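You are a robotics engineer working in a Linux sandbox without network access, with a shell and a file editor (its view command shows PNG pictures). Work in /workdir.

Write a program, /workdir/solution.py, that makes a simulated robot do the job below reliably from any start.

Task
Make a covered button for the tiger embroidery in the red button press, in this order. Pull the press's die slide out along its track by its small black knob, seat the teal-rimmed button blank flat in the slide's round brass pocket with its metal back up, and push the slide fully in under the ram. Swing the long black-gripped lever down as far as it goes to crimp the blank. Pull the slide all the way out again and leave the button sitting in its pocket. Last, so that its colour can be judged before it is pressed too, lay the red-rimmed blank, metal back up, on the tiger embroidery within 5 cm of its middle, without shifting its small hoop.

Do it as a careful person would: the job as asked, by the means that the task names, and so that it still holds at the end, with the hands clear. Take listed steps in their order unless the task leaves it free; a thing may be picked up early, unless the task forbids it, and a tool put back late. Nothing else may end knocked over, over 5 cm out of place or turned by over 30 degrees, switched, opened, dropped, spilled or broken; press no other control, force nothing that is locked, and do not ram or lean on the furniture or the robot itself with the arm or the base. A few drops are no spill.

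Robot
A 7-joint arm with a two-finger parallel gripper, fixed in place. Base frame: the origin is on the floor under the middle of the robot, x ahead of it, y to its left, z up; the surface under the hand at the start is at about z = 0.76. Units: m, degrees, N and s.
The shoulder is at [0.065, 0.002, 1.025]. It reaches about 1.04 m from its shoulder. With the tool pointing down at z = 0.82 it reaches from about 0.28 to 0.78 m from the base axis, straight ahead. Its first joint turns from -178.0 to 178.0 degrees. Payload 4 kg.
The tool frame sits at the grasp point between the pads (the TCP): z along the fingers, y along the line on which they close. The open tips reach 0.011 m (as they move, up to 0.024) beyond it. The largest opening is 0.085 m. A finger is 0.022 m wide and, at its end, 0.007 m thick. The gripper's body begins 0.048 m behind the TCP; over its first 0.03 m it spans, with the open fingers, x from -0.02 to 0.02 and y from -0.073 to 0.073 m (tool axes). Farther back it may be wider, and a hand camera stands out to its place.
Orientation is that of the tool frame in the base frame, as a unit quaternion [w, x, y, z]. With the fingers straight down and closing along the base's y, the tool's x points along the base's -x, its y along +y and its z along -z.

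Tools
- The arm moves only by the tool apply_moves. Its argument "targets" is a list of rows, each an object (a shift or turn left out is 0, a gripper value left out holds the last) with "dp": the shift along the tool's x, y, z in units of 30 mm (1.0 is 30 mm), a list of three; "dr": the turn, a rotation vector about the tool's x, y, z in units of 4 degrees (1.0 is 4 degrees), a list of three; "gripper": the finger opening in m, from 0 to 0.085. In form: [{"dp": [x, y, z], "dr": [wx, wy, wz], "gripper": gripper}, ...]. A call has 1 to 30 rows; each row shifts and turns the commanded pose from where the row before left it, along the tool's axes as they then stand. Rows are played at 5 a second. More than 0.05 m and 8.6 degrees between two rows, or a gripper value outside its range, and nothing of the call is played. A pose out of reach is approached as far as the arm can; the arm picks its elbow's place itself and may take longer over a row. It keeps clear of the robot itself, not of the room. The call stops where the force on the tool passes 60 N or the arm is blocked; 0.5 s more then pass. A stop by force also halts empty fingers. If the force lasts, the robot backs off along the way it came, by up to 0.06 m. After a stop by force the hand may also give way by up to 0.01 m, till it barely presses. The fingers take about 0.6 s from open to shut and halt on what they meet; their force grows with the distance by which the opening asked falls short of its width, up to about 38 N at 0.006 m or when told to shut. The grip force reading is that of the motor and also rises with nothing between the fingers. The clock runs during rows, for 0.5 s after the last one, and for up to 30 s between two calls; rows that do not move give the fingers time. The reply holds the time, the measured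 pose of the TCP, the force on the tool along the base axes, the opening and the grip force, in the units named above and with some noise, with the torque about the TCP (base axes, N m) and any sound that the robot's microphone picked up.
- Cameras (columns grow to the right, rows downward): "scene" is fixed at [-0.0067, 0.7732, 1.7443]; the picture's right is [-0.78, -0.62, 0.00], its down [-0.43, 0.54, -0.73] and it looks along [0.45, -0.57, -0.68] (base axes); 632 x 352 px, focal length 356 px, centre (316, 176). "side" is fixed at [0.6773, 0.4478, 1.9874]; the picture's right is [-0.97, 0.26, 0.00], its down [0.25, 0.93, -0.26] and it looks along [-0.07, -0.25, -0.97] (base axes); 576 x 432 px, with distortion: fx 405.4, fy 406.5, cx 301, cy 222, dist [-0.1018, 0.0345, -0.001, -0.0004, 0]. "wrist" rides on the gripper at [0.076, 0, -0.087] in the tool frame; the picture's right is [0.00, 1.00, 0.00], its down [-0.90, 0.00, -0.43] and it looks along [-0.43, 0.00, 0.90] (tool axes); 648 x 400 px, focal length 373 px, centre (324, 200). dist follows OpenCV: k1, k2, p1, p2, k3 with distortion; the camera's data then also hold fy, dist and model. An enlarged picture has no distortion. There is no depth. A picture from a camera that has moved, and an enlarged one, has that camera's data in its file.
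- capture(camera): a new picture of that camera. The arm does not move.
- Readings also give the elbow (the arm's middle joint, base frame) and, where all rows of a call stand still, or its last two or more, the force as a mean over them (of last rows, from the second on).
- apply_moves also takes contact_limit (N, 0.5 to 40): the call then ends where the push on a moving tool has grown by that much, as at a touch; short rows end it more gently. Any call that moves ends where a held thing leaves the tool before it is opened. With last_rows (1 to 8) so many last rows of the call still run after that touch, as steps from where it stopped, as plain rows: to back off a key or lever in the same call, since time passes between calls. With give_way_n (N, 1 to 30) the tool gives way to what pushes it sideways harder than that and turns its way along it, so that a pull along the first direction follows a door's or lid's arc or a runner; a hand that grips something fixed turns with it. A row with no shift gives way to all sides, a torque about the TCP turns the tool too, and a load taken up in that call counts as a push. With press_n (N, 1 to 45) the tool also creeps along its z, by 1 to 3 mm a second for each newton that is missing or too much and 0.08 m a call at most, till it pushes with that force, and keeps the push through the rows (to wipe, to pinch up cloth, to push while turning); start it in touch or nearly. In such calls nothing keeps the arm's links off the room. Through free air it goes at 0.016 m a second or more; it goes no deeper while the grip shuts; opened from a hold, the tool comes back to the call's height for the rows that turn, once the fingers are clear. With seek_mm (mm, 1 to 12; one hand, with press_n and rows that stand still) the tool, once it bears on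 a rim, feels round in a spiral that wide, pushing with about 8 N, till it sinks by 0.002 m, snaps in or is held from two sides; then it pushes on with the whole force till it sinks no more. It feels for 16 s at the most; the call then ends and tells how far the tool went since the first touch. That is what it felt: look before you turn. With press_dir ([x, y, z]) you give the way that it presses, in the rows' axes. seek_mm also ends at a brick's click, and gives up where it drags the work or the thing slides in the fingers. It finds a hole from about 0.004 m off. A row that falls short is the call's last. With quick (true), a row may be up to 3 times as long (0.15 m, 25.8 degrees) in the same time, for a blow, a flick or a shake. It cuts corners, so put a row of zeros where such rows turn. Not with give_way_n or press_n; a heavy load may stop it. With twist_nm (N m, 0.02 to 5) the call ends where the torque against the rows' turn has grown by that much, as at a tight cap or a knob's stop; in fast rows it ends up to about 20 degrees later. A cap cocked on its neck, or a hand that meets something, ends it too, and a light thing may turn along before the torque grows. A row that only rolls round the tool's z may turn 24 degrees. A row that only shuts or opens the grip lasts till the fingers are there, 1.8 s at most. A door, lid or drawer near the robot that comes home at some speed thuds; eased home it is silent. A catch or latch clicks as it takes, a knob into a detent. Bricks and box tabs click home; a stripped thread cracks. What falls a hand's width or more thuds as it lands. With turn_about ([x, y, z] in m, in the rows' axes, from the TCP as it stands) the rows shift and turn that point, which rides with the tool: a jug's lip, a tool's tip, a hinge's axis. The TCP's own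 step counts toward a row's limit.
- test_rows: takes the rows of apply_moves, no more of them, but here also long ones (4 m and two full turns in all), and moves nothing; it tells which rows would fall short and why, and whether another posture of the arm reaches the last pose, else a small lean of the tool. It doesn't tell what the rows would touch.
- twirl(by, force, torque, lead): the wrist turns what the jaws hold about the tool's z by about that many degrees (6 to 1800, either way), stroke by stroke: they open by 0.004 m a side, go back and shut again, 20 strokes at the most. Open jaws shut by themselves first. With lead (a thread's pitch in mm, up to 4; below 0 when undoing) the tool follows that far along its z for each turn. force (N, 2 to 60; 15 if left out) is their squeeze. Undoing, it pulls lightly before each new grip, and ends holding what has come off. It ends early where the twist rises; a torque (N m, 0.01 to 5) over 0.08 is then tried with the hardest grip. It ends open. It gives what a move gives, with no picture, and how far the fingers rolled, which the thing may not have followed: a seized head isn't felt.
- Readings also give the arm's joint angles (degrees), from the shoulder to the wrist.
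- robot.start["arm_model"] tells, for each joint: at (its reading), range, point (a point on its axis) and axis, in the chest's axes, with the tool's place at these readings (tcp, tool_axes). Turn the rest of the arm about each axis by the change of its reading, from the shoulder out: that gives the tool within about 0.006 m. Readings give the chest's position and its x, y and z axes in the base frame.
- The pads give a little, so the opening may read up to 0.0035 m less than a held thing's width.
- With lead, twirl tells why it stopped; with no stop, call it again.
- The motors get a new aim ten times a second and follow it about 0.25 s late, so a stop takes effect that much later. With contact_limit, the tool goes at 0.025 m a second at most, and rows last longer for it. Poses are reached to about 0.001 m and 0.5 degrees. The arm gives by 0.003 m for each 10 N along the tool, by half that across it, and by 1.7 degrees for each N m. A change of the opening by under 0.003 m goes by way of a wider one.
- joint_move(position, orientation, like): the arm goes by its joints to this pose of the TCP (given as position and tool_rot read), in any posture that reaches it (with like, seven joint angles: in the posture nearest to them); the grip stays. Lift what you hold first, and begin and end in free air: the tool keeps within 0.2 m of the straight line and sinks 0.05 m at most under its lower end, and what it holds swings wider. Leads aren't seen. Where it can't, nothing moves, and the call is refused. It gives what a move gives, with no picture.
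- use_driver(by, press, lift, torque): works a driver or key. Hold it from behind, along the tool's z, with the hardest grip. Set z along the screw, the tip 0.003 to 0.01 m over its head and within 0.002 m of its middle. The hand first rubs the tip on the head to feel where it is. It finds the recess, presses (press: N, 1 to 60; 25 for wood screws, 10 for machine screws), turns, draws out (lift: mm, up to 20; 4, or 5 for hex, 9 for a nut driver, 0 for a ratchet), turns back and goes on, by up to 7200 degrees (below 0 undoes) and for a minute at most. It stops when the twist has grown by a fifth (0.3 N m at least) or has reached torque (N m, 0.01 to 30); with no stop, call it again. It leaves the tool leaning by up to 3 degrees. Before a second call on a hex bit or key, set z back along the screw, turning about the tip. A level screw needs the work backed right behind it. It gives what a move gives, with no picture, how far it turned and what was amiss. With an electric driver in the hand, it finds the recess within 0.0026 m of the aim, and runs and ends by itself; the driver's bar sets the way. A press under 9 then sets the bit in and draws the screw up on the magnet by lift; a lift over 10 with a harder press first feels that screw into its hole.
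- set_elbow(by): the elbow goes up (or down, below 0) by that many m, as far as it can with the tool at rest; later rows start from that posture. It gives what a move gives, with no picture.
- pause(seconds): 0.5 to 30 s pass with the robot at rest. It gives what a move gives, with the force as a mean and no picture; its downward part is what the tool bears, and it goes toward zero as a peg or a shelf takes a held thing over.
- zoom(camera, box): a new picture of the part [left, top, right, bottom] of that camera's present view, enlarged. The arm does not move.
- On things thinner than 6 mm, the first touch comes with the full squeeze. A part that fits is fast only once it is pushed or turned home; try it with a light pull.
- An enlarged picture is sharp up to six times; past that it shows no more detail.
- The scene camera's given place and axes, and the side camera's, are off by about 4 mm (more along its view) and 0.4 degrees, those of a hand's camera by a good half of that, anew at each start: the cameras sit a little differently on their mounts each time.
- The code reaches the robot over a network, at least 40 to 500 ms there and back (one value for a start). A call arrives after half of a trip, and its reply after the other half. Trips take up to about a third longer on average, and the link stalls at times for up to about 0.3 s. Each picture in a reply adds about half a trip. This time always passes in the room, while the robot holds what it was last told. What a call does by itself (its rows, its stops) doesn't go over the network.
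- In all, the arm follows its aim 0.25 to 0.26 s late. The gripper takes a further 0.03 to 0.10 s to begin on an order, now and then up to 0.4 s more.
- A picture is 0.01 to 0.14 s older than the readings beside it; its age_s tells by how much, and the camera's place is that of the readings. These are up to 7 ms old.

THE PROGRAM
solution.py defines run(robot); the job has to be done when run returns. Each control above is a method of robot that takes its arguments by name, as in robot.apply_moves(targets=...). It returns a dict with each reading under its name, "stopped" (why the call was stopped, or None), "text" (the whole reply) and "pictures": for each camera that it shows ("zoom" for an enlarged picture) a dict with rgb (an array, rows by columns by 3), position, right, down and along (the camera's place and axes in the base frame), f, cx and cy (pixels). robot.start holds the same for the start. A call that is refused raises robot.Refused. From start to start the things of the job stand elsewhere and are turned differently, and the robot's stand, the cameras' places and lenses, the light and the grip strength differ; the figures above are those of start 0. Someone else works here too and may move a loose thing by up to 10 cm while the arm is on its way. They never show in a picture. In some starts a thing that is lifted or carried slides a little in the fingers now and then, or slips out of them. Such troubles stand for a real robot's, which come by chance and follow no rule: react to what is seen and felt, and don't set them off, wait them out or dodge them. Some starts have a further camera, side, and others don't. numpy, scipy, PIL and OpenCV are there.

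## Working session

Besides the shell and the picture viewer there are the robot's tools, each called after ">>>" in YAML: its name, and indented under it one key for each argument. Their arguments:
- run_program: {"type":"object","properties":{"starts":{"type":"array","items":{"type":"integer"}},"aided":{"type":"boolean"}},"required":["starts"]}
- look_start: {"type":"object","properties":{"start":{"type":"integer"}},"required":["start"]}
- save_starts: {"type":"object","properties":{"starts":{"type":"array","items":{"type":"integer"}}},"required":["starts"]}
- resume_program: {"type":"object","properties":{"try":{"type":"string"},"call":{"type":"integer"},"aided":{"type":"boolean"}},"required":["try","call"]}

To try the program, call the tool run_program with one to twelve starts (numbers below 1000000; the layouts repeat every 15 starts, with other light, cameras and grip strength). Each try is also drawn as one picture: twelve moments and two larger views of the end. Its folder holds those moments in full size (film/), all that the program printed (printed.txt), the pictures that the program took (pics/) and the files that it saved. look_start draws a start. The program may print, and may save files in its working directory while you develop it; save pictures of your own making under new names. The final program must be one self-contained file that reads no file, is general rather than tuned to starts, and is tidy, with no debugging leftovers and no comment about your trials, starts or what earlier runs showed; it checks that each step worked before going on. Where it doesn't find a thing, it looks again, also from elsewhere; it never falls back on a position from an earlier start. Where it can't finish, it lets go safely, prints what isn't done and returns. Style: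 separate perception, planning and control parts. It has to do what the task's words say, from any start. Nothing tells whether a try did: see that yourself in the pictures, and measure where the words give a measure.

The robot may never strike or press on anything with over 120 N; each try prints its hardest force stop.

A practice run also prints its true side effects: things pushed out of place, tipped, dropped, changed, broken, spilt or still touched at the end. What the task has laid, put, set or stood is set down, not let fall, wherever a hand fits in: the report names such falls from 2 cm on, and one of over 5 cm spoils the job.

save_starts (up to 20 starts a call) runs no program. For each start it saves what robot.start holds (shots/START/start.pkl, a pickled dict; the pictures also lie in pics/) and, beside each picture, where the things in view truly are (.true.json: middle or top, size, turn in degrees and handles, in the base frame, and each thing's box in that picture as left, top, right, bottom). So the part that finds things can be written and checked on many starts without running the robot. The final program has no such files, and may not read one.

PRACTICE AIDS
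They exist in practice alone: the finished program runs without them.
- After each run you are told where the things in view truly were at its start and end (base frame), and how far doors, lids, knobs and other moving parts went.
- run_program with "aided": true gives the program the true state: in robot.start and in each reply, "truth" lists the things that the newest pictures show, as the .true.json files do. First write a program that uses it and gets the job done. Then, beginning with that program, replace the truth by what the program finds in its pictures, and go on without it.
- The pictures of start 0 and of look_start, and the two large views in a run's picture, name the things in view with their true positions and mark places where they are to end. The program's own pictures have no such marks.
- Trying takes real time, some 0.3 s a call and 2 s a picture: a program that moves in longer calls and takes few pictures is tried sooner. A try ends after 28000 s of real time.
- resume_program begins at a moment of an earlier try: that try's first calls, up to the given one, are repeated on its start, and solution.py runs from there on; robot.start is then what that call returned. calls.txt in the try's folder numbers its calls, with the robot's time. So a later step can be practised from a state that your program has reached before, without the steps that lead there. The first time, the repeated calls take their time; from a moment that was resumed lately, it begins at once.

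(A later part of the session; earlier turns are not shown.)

```bash
cd /workdir && ls && ls runs | tail -20 && wc -l src/*
```

```text
build.py
dev
mont.py
pics
runs
shots
solution.py
src
start0
summ.py
014_start34
014_start35
014_start36
015_start36
016_start36
017_start34
017_start35
017_start38
017_start39
018_start34
019_start40
019_start41
019_start42
019_start43
019_start44
019_start45
019_start46
019_start47
019_start48
019_start52
   82 src/a_head.py
   81 src/b_shapes.py
  291 src/c_see.py
   91 src/d_kin.py
   86 src/e_route.py
  153 src/f_poses.py
  110 src/g_control.py
  376 src/h_job.py
 1270 total
```

```bash
cd /workdir && cat src/a_head* src/b_shapes* src/c_see*
```

```text
"""Make a covered button in the button press, then lay a second blank on the tiger embroidery.

Parts: geometry and the shapes of the things, perception (pictures in, places out),
planning (places in, poses and postures out), control (the robot's calls), and the job.
Lengths are in metres, angles in degrees, and places in the base frame unless said otherwise.
"""
from collections import namedtuple
from contextlib import suppress

import cv2
import numpy as np
from scipy import ndimage
from scipy.optimize import least_squares
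from scipy.spatial.transform import Rotation

# ======================================================================================
# Geometry
# ======================================================================================

UP = np.array([0.0, 0.0, 1.0])
Pose = namedtuple("Pose", "p R")


class JobError(Exception):
    """A step could not be done."""


def turn(axis, degrees):
    return Rotation.from_euler(axis, degrees, degrees=True).as_matrix()


def turn_between(first, second):
    """The rotation vector, in degrees and in the first frame's axes, that leads to the second."""
    return Rotation.from_matrix(first.T @ second).as_rotvec(degrees=True)


def wrap(degrees):
    return (degrees + 180.0) % 360.0 - 180.0


def azimuth(p):
    return float(np.degrees(np.arctan2(p[1], p[0])))


def level(degrees):
    """The horizontal unit vector with this azimuth."""
    return turn("z", degrees)[:, 0]


def tool_axes(heading, tilt):
    """Fingers down, leaning by tilt towards heading and closing across it; the camera trails behind."""
    return turn("z", heading) @ turn("y", -tilt) @ np.diag([-1.0, 1.0, -1.0])


def heading_of(R):
    return wrap(azimuth(R[:, 1]) - 90.0)


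def shifted(pose, by):
    return Pose(pose.p + by, pose.R)


def backed_off(pose, distance):
    return shifted(pose, -distance * pose.R[:, 2])


def at_height(pose, z):
    return Pose(np.array([pose.p[0], pose.p[1], z]), pose.R)


def subdivide(start, poses, step, turn_step):
    """The poses along straight lines from start through the given ones, in limited steps."""
    out = []
    for goal in poses:
        spin = turn_between(start.R, goal.R)
        count = max(1, int(np.ceil(max(np.linalg.norm(goal.p - start.p) / step,
                                       np.linalg.norm(spin) / turn_step) - 1e-9)))
        for part in np.arange(1, count + 1) / count:
            out.append(Pose(start.p + part * (goal.p - start.p),
                            start.R @ Rotation.from_rotvec(part * spin, degrees=True).as_matrix()))
        start = goal
    return out


def grid(centre, half, step):
    """A level square of points; its rows follow x and its columns y."""
    ticks = np.arange(-round(half / step), round(half / step) + 1) * step
    return centre + np.stack([*np.meshgrid(ticks, ticks, indexing="ij"), np.zeros((len(ticks),) * 2)], -1)


def apart(first, second):
    """The horizontal distance between two places."""
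    return float(np.linalg.norm((first - second)[:2]))


# ======================================================================================
# The shapes of the things
# ======================================================================================

TABLE_Z = 0.76

BLANK_RADIUS = 0.01435
BACK_RADIUS = 0.01033       # the blank's metal back
BACK_HEIGHT = 0.009
HOOP_RADIUS = 0.052
HOOP_HEIGHT = 0.012

# The press, in its own frame.
BOLTS = np.array([[x, y, 0.0155] for x in (-0.120, 0.0692) for y in (-0.045, 0.045)])
SLIDE_FRONT, SLIDE_BACK, SLIDE_TOP = -0.0522, 0.025, 0.023
SLIDE_TRAVEL = 0.080
KNOB = np.array([-0.040, 0.0, 0.038])
KNOB_WIDTH = 0.016
POCKET_FLOOR, POCKET_RIM = 0.025, 0.031
LEVER_PIVOT = np.array([0.022, -0.034, 0.125])
LEVER_REST = -2.7           # its lean from upright, towards the front
LEVER_GRIP = 0.168          # from the pivot to where it is held
LEVER_WIDTH = 0.0235
LEVER_TOP = 0.31

# The hand, in the tool frame.
FINGER_CORNER = np.array([0.011, 0.0, 0.0233])      # the fingertips' trailing corner round a blank
CAMERA_PLACE = np.array([0.076, 0.0, -0.087])
CAMERA_PITCH = 25.5


class Press(namedtuple("Press", "origin heading")):
    """The press's frame: the origin is on the table under the ram, and x runs in along the track."""

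    def at(self, local):
        return self.origin + np.asarray(local) @ turn("z", self.heading).T

    def pocket(self, travel):
        """The middle of the pocket's floor, with the slide this far out."""
        return self.at([-travel, 0.0, POCKET_FLOOR])

    def covers(self, place):
        """Whether a place is on the press's plate, or right beside it."""
        x, y, _ = (place - self.origin) @ turn("z", self.heading)
        return -0.15 < x < 0.09 and abs(y) < 0.07

    def from_lever(self, place):
        return apart(place, self.at(LEVER_PIVOT * [1, 0, 1]))


class Blank(namedtuple("Blank", "back normal")):
    """A blank, by the middle of its metal back and the way that faces."""

    @property
    def foot(self):
        return self.back - BACK_HEIGHT * self.normal

    @property
    def tilt(self):
        return float(np.degrees(np.arccos(np.clip(self.normal[2], -1.0, 1.0))))

    def held_by(self, tool):
        """The same blank in a tool's frame."""
        return Blank(tool.R.T @ (self.back - tool.p), tool.R.T @ self.normal)

    def carried_to(self, tool):
        """The inverse of held_by."""
        return Blank(tool.p + tool.R @ self.back, tool.R @ self.normal)


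# ======================================================================================
# Perception
# ======================================================================================

MOUNT_SPREAD = np.array([0.002, 0.002, 0.003, 0.25, 0.25, 0.25])


class Camera(namedtuple("Camera", "position axes f centre")):
    """A pinhole camera; the columns of axes are its right, down and along."""

    def depth(self, points):
        return (points - self.position) @ self.axes[:, 2]

    def project(self, points):
        local = (points - self.position) @ self.axes
        return self.centre + self.f * local[..., :2] / np.maximum(local[..., 2:], 1e-6)

    def hit(self, pixels, point, normal=UP):
        """Where the rays of pixels meet a plane."""
        flat = (pixels - self.centre) / self.f
        rays = np.concatenate([flat, np.ones_like(flat[..., :1])], -1) @ self.axes.T
        return self.position + rays * ((point - self.position) @ normal / (rays @ normal))[..., None]

    def remounted(self, mount):
        """The camera shifted by mount[:3] and turned by mount[3:], in its own axes."""
        return self._replace(position=self.position + self.axes @ mount[:3],
                             axes=self.axes @ Rotation.from_rotvec(mount[3:], degrees=True).as_matrix())


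class View:
    """A picture with its camera. Tints are log ratios of colours, which light and shade hardly change."""

    def __init__(self, picture, mount):
        axes = Rotation.from_matrix(np.array([picture["right"], picture["down"], picture["along"]]).T)
        self.stated = Camera(np.array(picture["position"]), axes.as_matrix(), picture["f"],
                             np.array([picture["cx"], picture["cy"]]) - 0.5)
        self.camera = self.stated.remounted(mount)
        self.rgb = picture["rgb"].astype(np.float32)
        self.size = np.array(self.rgb.shape[1::-1])
        self.light = np.log(self.rgb.mean(2) + 8.0)
        r, g, b = np.moveaxis(np.log(self.rgb + 8.0), 2, 0)
        self.tint = {"teal": g - r, "yellow": g - b, "brown": r - b, "red": r - g - np.maximum(g - b, 0.0)}

    def shows(self, points):
        pixels = self.camera.project(points)
        return ((pixels >= 0) & (pixels <= self.size - 1)).all(-1)

    def sample(self, image, points):
        """An image of this view, read where a table of points appears."""
        return read(image, self.camera.project(points))

    def plane(self, z, step):
        """A grid on a level plane that spans about what the picture shows."""
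        middle = self.camera.hit(self.size / 2, z * UP)
        return grid(middle, 0.55 * self.size[0] * self.camera.depth(middle) / self.camera.f, step)


def read(image, pixels):
    u, v = np.moveaxis(np.clip(pixels, -1e4, 1e4).astype(np.float32), -1, 0)
    return cv2.remap(image, u, v, cv2.INTER_LINEAR, borderMode=cv2.BORDER_REPLICATE)


def mean_over(mask):
    return (mask / mask.sum()).astype(np.float32)


def ring_excess(image, step, ring, other, sectors):
    """By how much a ring round each pixel exceeds another ring, sector by sector, the least first."""
    x, y, _ = np.moveaxis(grid(np.zeros(3), np.max([ring, other]), step), 2, 0)
    radius, sector = np.hypot(x, y), np.floor(np.arctan2(y, x) / (2 * np.pi) * sectors) % sectors
    excess = []
    for number in range(sectors):
        first, second = (mean_over((sector == number) & (radius >= low) & (radius <= high))
                         for low, high in (ring, other))
        excess.append(cv2.filter2D(image, -1, first - second))
    return np.sort(excess, 0)


def peaks(scores, points, least):
    """The points at the local maxima above a score, the best first."""
    top = (scores == ndimage.maximum_filter(scores, 15)) & (scores > least)
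    return list(points[top][np.argsort(-scores[top])])


def plate_pattern(heading, step):
    """Weights that favour a red plate with rails and a slide on it, and nothing red around."""
    points = grid(np.zeros(3), 0.16, step) @ turn("z", heading)
    x, y = points[..., 0], np.abs(points[..., 1])
    plate = (x > -0.135) & (x < 0.030) & (y < 0.055)
    rails = plate & (x > -0.127) & (np.abs(y - 0.031) < 0.0035)
    slide = plate & (x > SLIDE_FRONT) & (y < 0.0275)
    border = (x > -0.150) & (x < 0.030) & (y < 0.070) & ~plate
    return mean_over(plate & ~rails & ~slide) - (mean_over(rails) + mean_over(slide) + mean_over(border)) / 3


def match_press(view, near, reach, headings, step):
    """The press whose plate fits the picture best, or None if none fits."""
    points = grid(np.array([near[0], near[1], TABLE_Z + BOLTS[0, 2]]), reach + 0.16, step)
    red = np.clip(2 * view.sample(view.tint["red"], points) - 0.2, 0, 1) * view.shows(points)
    best, press = 0.5, None
    for heading in headings:
        pattern = plate_pattern(heading, step)
        scores = cv2.matchTemplate(red.astype(np.float32), pattern, cv2.TM_CCORR)
        row, column = np.add(np.unravel_index(scores.argmax(), scores.shape), len(pattern) // 2)
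        if scores.max() > best:
            best, press = scores.max(), Press(np.array([*points[row, column, :2], TABLE_Z]), float(heading))
    return press


def spot_press(view):
    """The press, roughly, in a picture from high up; or None."""
    red = cv2.morphologyEx((view.tint["red"] > 0.35).astype(np.uint8), cv2.MORPH_CLOSE, np.ones((5, 5)))
    count, _, stats, middles = cv2.connectedComponentsWithStats(red)
    if count < 2:
        return None
    near = view.camera.hit(middles[1 + stats[1:, cv2.CC_STAT_AREA].argmax()], TABLE_Z * UP)
    return match_press(view, near, 0.14, np.arange(-180, 180, 3), 0.003)


def find_bolts(view, press, reach):
    """(camera, bolt's number, pixel) for each bolt head that shows within reach of its place."""
    step = 0.0005
    radius = np.linalg.norm(grid(np.zeros(3), 0.007, step), axis=2)
    head, collar = radius < 0.003, (radius > 0.005) & (radius < 0.007)
    found = []
    for number, bolt in enumerate(press.at(BOLTS)):
        points = grid(bolt, 0.007 + reach, step)
        red = np.maximum(view.sample(view.tint["red"], points), 0)
        scores = cv2.matchTemplate(red, mean_over(collar) - mean_over(head), cv2.TM_CCORR)
        row, column = np.unravel_index(scores.argmax(), scores.shape)
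        window = np.s_[row:row + len(radius), column:column + len(radius)]
        red, points = red[window], points[window]
        plate, metal = np.median(red[collar]), np.median(red[head])
        if (view.shows(points).all() and plate - metal > 0.3
                and np.percentile(red[collar], 25) > (plate + metal) / 2):
            weights = np.clip(((plate - red) / (plate - metal) - 0.3) / 0.4, 0, 1) * (radius < 0.0053)
            found.append((view.stated, number, view.camera.project(np.tensordot(mean_over(weights), points))))
    return found


def fit_press(press, sightings):
    """The press, and the error of the camera's mount, that explain all sightings of the bolts."""
    def unpack(x):
        return Press(x[:3], x[3]), x[4:] * MOUNT_SPREAD

    def misfit(x):
        guess, mount = unpack(x)
        bolts = guess.at(BOLTS)
        errors = [(camera.remounted(mount).project(bolts[number]) - pixel) / 0.4
                  for camera, number, pixel in sightings]
        return np.concatenate([*errors, x[4:], [(x[2] - TABLE_Z) / 0.0003]])

    return unpack(least_squares(misfit, np.r_[press.origin, press.heading, np.zeros(6)], loss="soft_l1",
                                f_scale=2.0, x_scale=[0.001] * 3 + [1.0] * 7).x)


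def slide_travel(view, press):
    """How far the slide is out, from its ends against the red plate; None if they don't show."""
    x, lanes = np.arange(-0.145, 0.04, 0.0002), np.r_[-21:-14, 15:22] / 1000.0
    points = press.at(np.stack(np.broadcast_arrays(x[:, None], lanes, SLIDE_TOP), -1))
    red = np.median(np.clip(view.sample(view.tint["red"], points), 0.1, 0.6), 1)
    rise = 30 * ndimage.gaussian_filter1d(red, 6, order=1) * view.shows(points).all(1)
    travels = np.arange(-0.005, SLIDE_TRAVEL + 0.005, 0.0001)
    front, back = -np.interp(SLIDE_FRONT - travels, x, rise), np.interp(SLIDE_BACK - travels, x, rise)
    rough = travels[(front + back).argmax()]
    edge = (back if rough > SLIDE_TRAVEL / 2 else front) * (np.abs(travels - rough) < 0.005)
    return float(travels[edge.argmax()]) if edge.max() > 0.3 else None


def spot_hoop(view):
    """The middle of the small hoop's cloth, from its wooden ring; or None."""
    step, ring = 0.002, HOOP_RADIUS + np.array([-0.002, 0.002])
    points = view.plane(TABLE_Z + HOOP_HEIGHT, step)
    brown = view.sample(view.tint["brown"], points)
    inner, outer = (ring_excess(brown, step, ring, ring + gap, 12)[2:6].mean(0) for gap in (-0.007, 0.008))
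    found = peaks(np.minimum(inner, outer) * view.shows(points), points, 0.08)
    return found[0] if found else None


def spot_blanks(view, colour):
    """Places on the table that may hold a blank of this colour: small dark rings, the likeliest first."""
    step, rim, around, inside = 0.0015, (0.011, 0.014), (0.017, 0.021), (0.003, 0.008)
    points = view.plane(TABLE_Z + BACK_HEIGHT, step)
    dark = -view.sample(view.light, points)
    ring = np.minimum(ring_excess(dark, step, rim, around, 8)[:4].mean(0),
                      2 * ring_excess(dark, step, rim, inside, 8)[:4].mean(0))
    tinted = ring_excess(view.sample(view.tint[colour], points), step, rim, around, 8)[:6].mean(0)
    return peaks(np.minimum(ring, 5 * tinted) * view.shows(points), points, 0.15)


def back_outlines(view, colour, size, dark):
    """The outlines of the metal backs, about size pixels in radius, that a coloured or dark rim encloses."""
    tint, bright = (cv2.GaussianBlur(image, (0, 0), size / 30) for image in (view.tint[colour], view.rgb.max(2)))
    rims = ((tint > 0.3) | (bright < dark)).astype(np.uint8)
    contours, tree = cv2.findContours(rims, cv2.RETR_CCOMP, cv2.CHAIN_APPROX_NONE)
    metal = view.rgb[..., 0 if colour == "teal" else 1]
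    steps = np.linspace(-1, 1, 41) * max(2.5, 0.08 * size)
    for contour, links in zip(contours, tree[0] if contours else []):
        if links[3] < 0 or len(contour) < 20:
            continue
        middle, lengths, _ = cv2.fitEllipse(contour)
        points = contour[np.linspace(0, len(contour), 60, endpoint=False).astype(int), 0].astype(float)
        outward = (points - middle) / np.linalg.norm(points - middle, axis=1, keepdims=True)
        if (0.7 < max(lengths) / (2 * size) < 1.4 and cv2.contourArea(contour) > 0.7 * np.prod(lengths)
                and np.mean(read(tint, (middle + 1.15 * (points - middle))[None]) > 0.3) > 0.3):
            profiles = read(metal, points[:, None] + steps[:, None] * outward[:, None])
            inner, outer = profiles[:, :4].mean(1, keepdims=True), profiles[:, -4:].mean(1, keepdims=True)
            share = np.clip((profiles - outer) / np.maximum(inner - outer, 1.0), 0, 1).mean(1)
            yield points + (steps[0] + share * np.ptp(steps))[:, None] * outward


def fit_back(camera, outline, near):
    """The blank whose back comes nearest to having this outline, and how badly it fits."""
    def unpack(x):
        return Blank(x[:3], Rotation.from_rotvec([*x[3:], 0.0], degrees=True).apply(UP))

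    def misfit(x):
        blank = unpack(x)
        radii = np.linalg.norm(camera.hit(outline, *blank) - blank.back, axis=1)
        return np.r_[(radii - BACK_RADIUS) / 0.0002, x[3:] / 10.0]

    fit = least_squares(misfit, np.r_[camera.hit(outline.mean(0), near), 0.0, 0.0],
                        x_scale=[0.001] * 3 + [1.0] * 2, loss="soft_l1")
    return unpack(fit.x), np.percentile(np.abs(fit.fun), 70)


def find_blank(view, colour, near):
    """The blank of this colour, metal back up, in an enlarged picture round a place; or None."""
    size = view.camera.f * BACK_RADIUS / view.camera.depth(near)
    fits = [fit_back(view.camera, outline, near)
            for dark in (24, 50, 90, 140)       # glare on the metal turns the rim beside it grey
            for outline in back_outlines(view, colour, size, dark)]
    blank, misfit = min(fits, key=lambda fit: fit[1], default=(None, np.inf))
    return blank if misfit < 2.2 else None


def at_level(view, blank, z):
    """The blank moved along its line of sight to a known height of its back."""
    return blank._replace(back=view.camera.hit(view.camera.project(blank.back), z * UP))


def grounded(view, blank, margin):
    """The blank put flat on the table, unless it shows higher than that by more than a margin."""
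    if blank.back[2] > TABLE_Z + BACK_HEIGHT + margin:
        return blank
    return at_level(view, blank, TABLE_Z + BACK_HEIGHT)._replace(normal=UP)


def is_crimped(view, blank):
    """Whether a level blank's rim is smooth; a loose one is pleated, so its brightness ripples."""
    angles = np.linspace(0, 2 * np.pi, 120, endpoint=False)
    around = np.stack([np.cos(angles), np.sin(angles), 0 * angles], -1)
    light = view.sample(view.light, blank.back + np.linspace(0.0115, 0.0128, 5)[:, None, None] * around)
    return np.linalg.norm(np.fft.rfft(light.mean(0))[5:20]) / len(angles) < 0.028


def table_tints(view, place):
    """The table's colour around a thing."""
    points = grid(place, 0.04, 0.004)
    return {name: np.median(view.sample(view.tint[name], points)) for name in ("teal", "yellow")}


def bare_table(view, tints):
    """The mask of a picture's smooth parts that have the table's colour."""
    stain = np.hypot(*(cv2.GaussianBlur(view.tint[name], (0, 0), 1.0) - tint for name, tint in tints.items()))
    edges = ndimage.gaussian_gradient_magnitude(view.light, 1.0)
    return (stain < 0.13) & (edges < 0.04) & (view.light > np.log(50.0))


def depth_in(mask):
    """How many pixels each pixel lies inside a mask; below 0 outside."""
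    return (ndimage.distance_transform_edt(mask) - ndimage.distance_transform_edt(~mask)).astype(np.float32)


class FreeSpace:
    """The room round a blank. A point is in free air if some picture shows the bare table behind it."""

    def __init__(self, view, blank, overviews):
        tints = table_tints(view, blank.foot)
        pixels = np.stack(np.meshgrid(*map(np.arange, view.size)), -1)
        own = np.linalg.norm(view.camera.hit(pixels, blank.back) - blank.back, axis=2) < BLANK_RADIUS + 0.003
        self.maps = [(view, depth_in(~(bare_table(view, tints) | own)))]
        self.maps += [(far, depth_in(~bare_table(far, tints)) + 4.0) for far in overviews]

    def intrusion(self, points):
        """How deep each point may lie in something; below 0, how far it is clear."""
        return np.min([np.where(view.shows(points),
                                view.sample(depths, points[None])[0] * view.camera.depth(points) / view.camera.f,
                                np.inf) for view, depths in self.maps], 0)
```

```bash
cd /workdir && cat src/d_kin* src/e_route* src/f_poses* src/g_control*
```

```text
# ======================================================================================
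# Planning
# ======================================================================================

AMPLE_ROOM = 12.0           # to the joints' ends
CROSSING_HEIGHT = 0.17      # of the tool over the table: above the clutter
HOVER = 0.045               # over a place where a blank is taken or laid
WIDE_OPEN, HALF_OPEN, RIM_OPEN, SHUT = 0.085, 0.040, 0.034, 0.0
Route = namedtuple("Route", "cost posture way")


class Kinematics:
    """The arm's joints: where a posture puts the tool, and which postures can follow a path."""

    def __init__(self, start):
        model = start["arm_model"]
        chest, axes = np.array(start["chest position"]), np.array(start["chest axes"]).T
        self.zero = np.array(model["at"], float)
        self.low, self.high = np.array(model["range"], float).T
        self.points = np.array(model["point"]) @ axes.T + chest
        self.axes = np.array(model["axis"]) @ axes.T
        self.axes /= np.linalg.norm(self.axes, axis=1, keepdims=True)
        self.crosses = [np.cross(np.eye(3), axis) for axis in self.axes]
        self.tool = Pose(axes @ model["tcp"] + chest,
                         Rotation.from_matrix(axes @ np.array(model["tool_axes"]).T).as_matrix())
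        self.upright, points, _ = self.forward(np.zeros(7))
        self.shoulder = np.array([*points[0][:2], points[1][2]])
        self.upper_arm, self.forearm, self.hand = np.diff([*points[[1, 3, 5], 2], self.upright.p[2]])

    def forward(self, joints):
        """The tool's pose, and a point and the axis of every joint."""
        R, shift, points, axes = np.eye(3), np.zeros(3), [], []
        for point, axis, cross, angle in zip(self.points, self.axes, self.crosses,
                                             np.radians(joints - self.zero)):
            points.append(R @ point + shift)
            axes.append(R @ axis)
            R = R @ (np.eye(3) + np.sin(angle) * cross + (1 - np.cos(angle)) * cross @ cross)
            shift = points[-1] - R @ point
        return Pose(R @ self.tool.p + shift, R @ self.tool.R), np.array(points), np.array(axes)

    def solve(self, pose, joints):
        """The posture for a pose that needs the least motion from the given one, or None."""
        for _ in range(20):
            now, points, axes = self.forward(joints)
            error = np.r_[pose.p - now.p, 0.3 * Rotation.from_matrix(pose.R @ now.R.T).as_rotvec()]
            if np.linalg.norm(error) < 5e-4:
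                return joints
            jacobian = np.vstack([np.cross(axes, now.p - points).T, 0.3 * axes.T])
            change = np.degrees(jacobian.T @ np.linalg.solve(jacobian @ jacobian.T + 1e-4 * np.eye(6), error))
            joints = joints + change * min(1.0, 15.0 / np.abs(change).max())
        return None

    def postures(self, pose):
        """Postures for a pose, with the elbow swung more or less to either side."""
        reach = pose.p - self.hand * pose.R[:, 2] - self.shoulder
        length = np.linalg.norm(reach)
        along = (self.upper_arm ** 2 - self.forearm ** 2 + length ** 2) / (2 * length)
        if not abs(along) < self.upper_arm:
            return
        line = reach / length
        side = np.cross(UP, line) / np.linalg.norm(np.cross(UP, line))
        for swing in np.radians(np.arange(-60, 61, 10)):
            upper = along * line + np.sqrt(self.upper_arm ** 2 - along ** 2) * (
                np.cos(swing) * np.cross(line, side) + np.sin(swing) * side)
            q1 = azimuth(upper)
            q2 = np.degrees(np.arccos(np.clip(upper[2] / self.upper_arm, -1, 1)))
            R = turn("z", q1) @ turn("y", q2)
            lower = R.T @ (reach - upper) / self.forearm
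            q3, q4 = -azimuth(lower), np.degrees(np.arccos(np.clip(lower[2], -1, 1)))
            R = (R @ turn("z", -q3) @ turn("y", q4)).T @ pose.R @ self.upright.R.T
            q5, q6 = -azimuth(R[:, 2]), np.degrees(np.arccos(np.clip(R[2, 2], -1, 1)))
            q7 = -azimuth([-R[2, 0], R[2, 1]])
            joints = self.solve(pose, np.array([q1, q2, q3, q4, q5, q6, q7]))
            if joints is not None and self.room(joints) > 0:
                yield joints

    def room(self, joints):
        """Degrees left to the joints' ends, to a straight wrist and to an elbow below the shoulder."""
        return min((joints - self.low).min(), (self.high - joints).min(), joints[5], 95.0 - abs(joints[1]))

    def follow(self, joints, path):
        """The least room on the way along a path (below 0 where it fails), and the last posture."""
        least = np.inf
        for pose in subdivide(self.forward(joints)[0], path, 0.05, 10.0):
            joints = self.solve(pose, joints)
            if joints is None or self.room(joints) < 0:
                return -1.0, None
            least = min(least, self.room(joints))
        return least, joints


def safe_height(press, p):
    """The least height for the tool to cross at a place; over the lever if that may be near."""
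    near_lever = press is None or press.from_lever(p) < 0.11
    return TABLE_Z + (LEVER_TOP + 0.08 if near_lever else CROSSING_HEIGHT)


def crossings(start, goal, press):
    """Ways from one pose to another at a safe height: turning the short way, and the long way."""
    parts = np.linspace(0.0, 1.0, 9)
    places = start.p + parts[:, None] * (goal.p - start.p)
    radii = np.hypot(places[:, 0], places[:, 1])
    places[:, :2] *= np.maximum(1.0, 0.95 * np.interp(parts, [0, 1], radii[[0, -1]]) / (radii + 1e-6))[:, None]
    height = max(safe_height(press, place) for place in places)
    places[:, 2] = np.interp(parts, [0, 1], np.maximum(places[[0, -1], 2], height))
    short = wrap(heading_of(goal.R) - heading_of(start.R))
    lean = turn_between(start.R, turn("z", -short) @ goal.R)
    for spin in (short, short - np.copysign(360.0, short)):
        yield [Pose(place, turn("z", part * spin) @ start.R
                    @ Rotation.from_rotvec(part * lean, degrees=True).as_matrix())
               for part, place in zip(parts, places)] + [goal]


def way_out(tool, press):
    """The way from wherever the tool stands to free air, in front of the press if that is near."""
    back = backed_off(tool, 0.05)
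    way = [back, at_height(back, max(back.p[2], TABLE_Z + CROSSING_HEIGHT))]
    if press and press.from_lever(back.p) < 0.13:
        way.append(at_height(before_press(press, tool.R), way[-1].p[2]))
    return way


def best_crossing(kinematics, joints, legs, press):
    """(room, way): the better way from a posture to the first of some legs, judged with all of them.

    A leg is a list of poses that are followed in straight lines; a crossing leads to each leg.
    """
    best = (-1.0, None)
    for way in crossings(kinematics.forward(joints)[0], legs[0][0], press):
        room, last = kinematics.follow(joints, way + legs[0][1:])
        if room > 0 and legs[1:]:
            room = min(room, best_crossing(kinematics, last, legs[1:], press)[0])
        if room > best[0]:
            best = (room, way)
        if room >= AMPLE_ROOM:
            break
    return best


def staging_pose(pose):
    """A place high up and near the robot, where the arm is free to change its posture."""
    return Pose(0.45 * level(azimuth(pose.p)) + (TABLE_Z + 0.34) * UP, tool_axes(heading_of(pose.R), 0.0))


def routes(kinematics, joints, legs, press):
    """The routes to the first leg: a direct one, and if that is tight, those with a change of posture."""
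    def tightness(room):
        return 2.0 * max(0.0, 1.0 - room / AMPLE_ROOM)

    room, way = best_crossing(kinematics, joints, legs, press)
    if way:
        yield Route(tightness(room), None, way)
    if room < AMPLE_ROOM / 2 and all(any(True for _ in kinematics.postures(leg[-1])) for leg in legs):
        for posture in kinematics.postures(staging_pose(legs[0][0])):
            room, way = best_crossing(kinematics, posture, legs, press)
            if way:
                effort = np.abs(posture - joints).max() / 1000.0 + abs(posture[2]) / 500.0
                yield Route(1.0 + effort + tightness(room), posture, way)


def choose_route(kinematics, joints, options, press):
    """(route, legs) for the cheapest of the options, which are pairs of a cost and legs; or None."""
    best, best_cost = None, np.inf
    for cost, legs in sorted(options, key=lambda option: option[0]):
        if cost >= best_cost:
            break
        for route in routes(kinematics, joints, legs, press):
            if cost + route.cost < best_cost:
                best, best_cost = (route, legs), cost + route.cost
    return best


def in_order(legs):
    """Options for single legs, of which the earlier are liked better."""
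    return [(0.2 * number, [leg]) for number, leg in enumerate(legs)]


def look_pose(target, heading, tilt, distance):
    """The tool's pose that has the target in the middle of the hand's picture."""
    R = tool_axes(heading, tilt)
    return Pose(target - distance * R @ turn("y", -CAMERA_PITCH)[:, 2] - R @ CAMERA_PLACE, R)


def views_from_above(target, distance):
    """Poses that look at a place from above, or as nearly so as the arm may manage; the best first."""
    return [look_pose(target, azimuth(target) + spin, tilt, distance)
            for tilt, spins in ((-CAMERA_PITCH, (180, 130, -130)), (-10, (180, 90, -90)), (15, (40, -40)))
            for spin in spins]


def survey_poses(first_side):
    """Poses that show the whole table: from high up, and then piece by piece from nearer."""
    for bearing in (60, 20, -20, -60, -100):
        yield look_pose(0.56 * level(first_side * bearing) + TABLE_Z * UP, first_side * bearing + 180, -33.5, 0.68)
    for radius, tilt, sweep in ((0.36, -CAMERA_PITCH, first_side), (0.70, -45.0, -first_side)):
        for bearing in sweep * np.arange(-105, 106, 30):
            yield look_pose(radius * level(bearing) + TABLE_Z * UP, bearing + 180, tilt, 0.48)


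def press_views(press):
    """Three lists of poses to choose from: over the press's front, from its side, and from low down."""
    side = 1 if wrap(press.heading - azimuth(press.origin)) > 0 else -1
    return [[look_pose(press.at([-0.025, 0.0, 0.02]), press.heading + side * spin, tilt, distance)
             for spin, tilt in choices]
            for distance, choices in ((0.30, ((40, 15), (35, 25), (30, 32), (-40, 15), (-30, 32))),
                                      (0.27, ((0, 36), (10, 36), (-10, 36))),
                                      (0.31, ((0, 8), (0, 14), (0, 20), (0, 26), (15, 20))))]


def slide_views(press):
    """Poses that show the slide at any travel."""
    return [look_pose(press.at([-0.055, 0.0, SLIDE_TOP]), press.heading + spin, tilt, 0.25)
            for tilt in (10, 18, 26) for spin in (0, 10, -10)]


def blank_views(press, place):
    """Poses that show a blank and what is round it."""
    if press.covers(place):
        return slide_views(press)
    return views_from_above(place, 0.35 if press.from_lever(place) > 0.18 else 0.52)


def before_press(press, R):
    """The pose from which the hand goes down to the slide."""
    return Pose(press.at([-0.16, 0.0, 0.18]), R)


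def knob_pose(press, travel):
    R = tool_axes(press.heading, 30.0)
    return Pose(press.at(KNOB - [travel, 0.0, 0.0]) - 0.017 * R[:, 2], R)


def lever_pose(press, angle, side):
    """The hold on the lever's grip, swung by an angle.

    On the way the hand rolls round the lever to one side, so that a finger comes to lie on top of it:
    friction alone would not pass the crimping force on.
    """
    lever = turn("z", press.heading) @ turn("y", -(angle + LEVER_REST))[:, 2]
    roll = Rotation.from_rotvec(side * np.interp(angle, [40, 75], [0, 65]) * lever, degrees=True)
    R = roll.as_matrix() @ tool_axes(press.heading, 55.0 + angle / 9.0)
    return Pose(press.at(LEVER_PIVOT) + LEVER_GRIP * lever - 0.008 * R[:, 2], R)


def lever_leg(press, side):
    """From in front of the lever to its grip, and down with it."""
    near = backed_off(lever_pose(press, 0, side), 0.10)
    return [shifted(near, -0.07 * level(press.heading)), near,
            *(lever_pose(press, angle, side) for angle in range(0, 100, 5))]


def lever_angle(press, tool):
    """The lever's angle, from the pose of the tool that holds it."""
    arm = (tool.p + 0.008 * tool.R[:, 2] - press.at(LEVER_PIVOT)) @ turn("z", press.heading)
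    return float(np.degrees(np.arctan2(-arm[0], arm[2]))) - LEVER_REST


def grasp_pose(foot, heading, tilt, behind=0.0065):
    """The fingertips round a blank: their lowest corners just clear of what it lies on, and behind its middle."""
    R = tool_axes(heading, tilt)
    return Pose(foot + 0.0008 * UP - behind * level(heading) - R @ FINGER_CORNER, R)


def laying_pose(held, foot, heading):
    """The tool's pose that lays a held blank flat at a place, with the fingertips no lower than that."""
    tilt = np.degrees(np.arctan2(-held.normal[0], -held.normal[2]))
    R = tool_axes(heading, np.clip(tilt, 5.0, 35.0))
    return Pose(foot - R @ held.foot + max(0.0, (R @ (held.foot - FINGER_CORNER))[2]) * UP, R)


def hand_points():
    """Points on the outside of the half-open hand and its camera, in the tool frame."""
    boxes = [((-0.013, 0.013), (0.021, 0.030), (0.020, 0.005)),
             ((-0.013, 0.013), (0.021, 0.040), (0.005, -0.015)),
             ((-0.020, 0.020), (0.021, 0.060), (-0.020, -0.045)),
             ((-0.035, 0.035), (0.030, 0.075), (-0.050, -0.090)),
             ((0.050, 0.100), (0.010, 0.050), (-0.070, -0.090))]
    half = np.vstack([np.stack(np.meshgrid(*(np.linspace(*span, 3) for span in box)), -1).reshape(-1, 3)
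                      for box in boxes])
    return np.vstack([half, half * [1, -1, 1]])


def crowding(free_space, pose):
    """How much of the hand may meet something at a pose; its low parts count most."""
    points = pose.p + hand_points() @ pose.R.T
    weights = np.interp(points[:, 2] - TABLE_Z, [0.02, 0.10], [1.0, 0.1])
    return float(weights @ np.interp(free_space.intrusion(points), [-0.004, 0.012], [0.0, 1.0]) ** 2)


def least_tilt(kinematics, foot, heading):
    """The least lean of the hand with which the arm can lay a blank at a place."""
    for tilt in (15.0, 20.0, 25.0):
        above = shifted(grasp_pose(foot, heading, tilt), 0.12 * UP)
        if any(kinematics.room(posture) >= AMPLE_ROOM for posture in kinematics.postures(above)):
            return tilt
    return 30.0


def grasp_leg(blank, heading, tilt):
    grasp = grasp_pose(blank.foot, heading, tilt)
    return [shifted(grasp, HOVER * UP), grasp]


def grasp_options(free_space, blank, tilt, tool, onward, tried):
    """Options to pick a blank up and go on with it; untried ones with room and little turning cost least."""
    for heading in range(-180, 180, 5):
        leg = grasp_leg(blank, heading, tilt)
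        cost = crowding(free_space, leg[-1]) + 0.003 * abs(wrap(heading - heading_of(tool.R)))
        cost += sum(max(0.0, 3.0 - 0.15 * abs(wrap(heading - failed))) for failed in tried)
        yield cost, [leg, onward(blank.held_by(leg[-1]))]


def grasps_for(blank, heading, tilt, pocket):
    """The fingers' opening, and the grasps to try in turn. At the pocket the fingertips rest on its rim."""
    if apart(blank.back, pocket) < 0.012:
        foot = np.array([*blank.back[:2], TABLE_Z + POCKET_RIM - 0.002])
        return RIM_OPEN, [grasp_pose(foot, heading, tilt, 0.0035)]
    return HALF_OPEN, [grasp_pose(blank.foot, heading, tilt, behind) for behind in (0.0065, 0.0095)]


def pocket_leg(press, held):
    laying = laying_pose(held, press.pocket(SLIDE_TRAVEL), press.heading)
    return [before_press(press, laying.R), shifted(laying, HOVER * UP), laying]


def hoop_leg(hoop, held, spin):
    laying = laying_pose(held, hoop, azimuth(hoop) + spin)
    return [shifted(laying, 0.12 * UP - 0.03 * level(azimuth(hoop) + spin)), laying]


# ======================================================================================
# Control
# ======================================================================================


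class Arm:
    """Moves the tool along poses, and keeps the newest readings."""

    def __init__(self, robot):
        self.robot = robot
        self.readings = robot.start
        self.kinematics = Kinematics(robot.start)

    def call(self, control, **arguments):
        try:
            self.readings = {**self.readings, **getattr(self.robot, control)(**arguments)}
        except self.robot.Refused as refusal:
            raise JobError(f"{control} was refused ({refusal})") from None
        return self.readings

    @property
    def pose(self):
        w, x, y, z = self.readings["tool_rot"]
        return Pose(np.array(self.readings["position"]), Rotation.from_quat([x, y, z, w]).as_matrix())

    @property
    def force(self):
        return np.array(self.readings["ft_force"])

    def grips(self):
        return self.readings["opening"] > 0.004 and self.readings["finger_force"] > 5.0

    def holds(self, width):
        return self.grips() and abs(self.readings["opening"] - width) < 0.004

    def play(self, poses, step, start=None, **limits):
        """Go through the poses in steps; returns why the tool stopped early, or None."""
        last, rows = start or self.pose, []
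        for pose in subdivide(last, poses, step, 7.0):
            rows.append({"dp": (last.R.T @ (pose.p - last.p) / 0.03).tolist(),
                         "dr": (turn_between(last.R, pose.R) / 4.0).tolist()})
            last = pose
        for first in range(0, len(rows), 30):
            if self.call("apply_moves", targets=rows[first:first + 30], **limits)["stopped"]:
                return self.readings["stopped"]
        return None

    def move(self, poses, step=0.03, **options):
        """A move that is to meet nothing."""
        why = self.play(poses, step, **options)
        if why:
            raise JobError(f"the arm was stopped ({why})")

    def feel(self, pose, newtons, step=0.002):
        """A slow move that ends at a touch; tells whether it did."""
        return self.play([pose], step, contact_limit=newtons) is not None

    def settle(self, pose):
        """Take out what is left of the error at a pose."""
        for _ in range(3):
            if np.linalg.norm(pose.p - self.pose.p) < 0.0007:
                break
            self.move([shifted(self.pose, 0.55 * (pose.p - self.pose.p))])

    def grip(self, opening):
        self.call("apply_moves", targets=[{"gripper": opening}])

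    def reach(self, options, press):
        """Go to the start of the best option's legs; returns them, or None if there is no way to any."""
        choice = choose_route(self.kinematics, np.array(self.readings["joint angles"]), options, press)
        if choice is None:
            return None
        route, legs = choice
        if route.posture is not None:
            self.change_posture(route.posture, press)
        self.move(route.way, 0.04)
        return legs

    def change_posture(self, posture, press):
        self.move(next(crossings(self.pose, Pose(staging_pose(self.pose).p, self.pose.R), press)), 0.04)
        goal = self.kinematics.forward(posture)[0]
        x, y, z, w = Rotation.from_matrix(goal.R).as_quat()
        self.call("joint_move", position=goal.p.tolist(), orientation=[w, x, y, z], like=posture.tolist())


class Eye:
    """Takes pictures with the hand's camera, and keeps what is known of the error of its mount."""

    def __init__(self, arm):
        self.arm = arm
        self.mount = np.zeros(6)
        first = View(arm.readings["pictures"]["wrist"], self.mount)
        self.size, tool = first.size, arm.pose
        self.on_tool = first.stated._replace(position=tool.R.T @ (first.stated.position - tool.p),
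                                             axes=tool.R.T @ first.stated.axes)

    def look(self):
        return View(self.arm.call("capture", camera="wrist")["pictures"]["wrist"], self.mount)

    def zoom(self, place, height):
        """An enlarged picture round a place, about this many metres high there."""
        tool = self.arm.pose
        place = tool.R.T @ (place - tool.p)
        part = np.clip(self.on_tool.f * height / max(self.on_tool.depth(place), 0.05) / self.size[1], 1 / 6, 1)
        half = part * self.size / 2
        middle = np.clip(self.on_tool.project(place), half, self.size - half)
        box = [int(edge) for edge in (*(middle - half), *(middle + half))]
        return View(self.arm.call("zoom", camera="wrist", box=box)["pictures"]["zoom"], self.mount)
```

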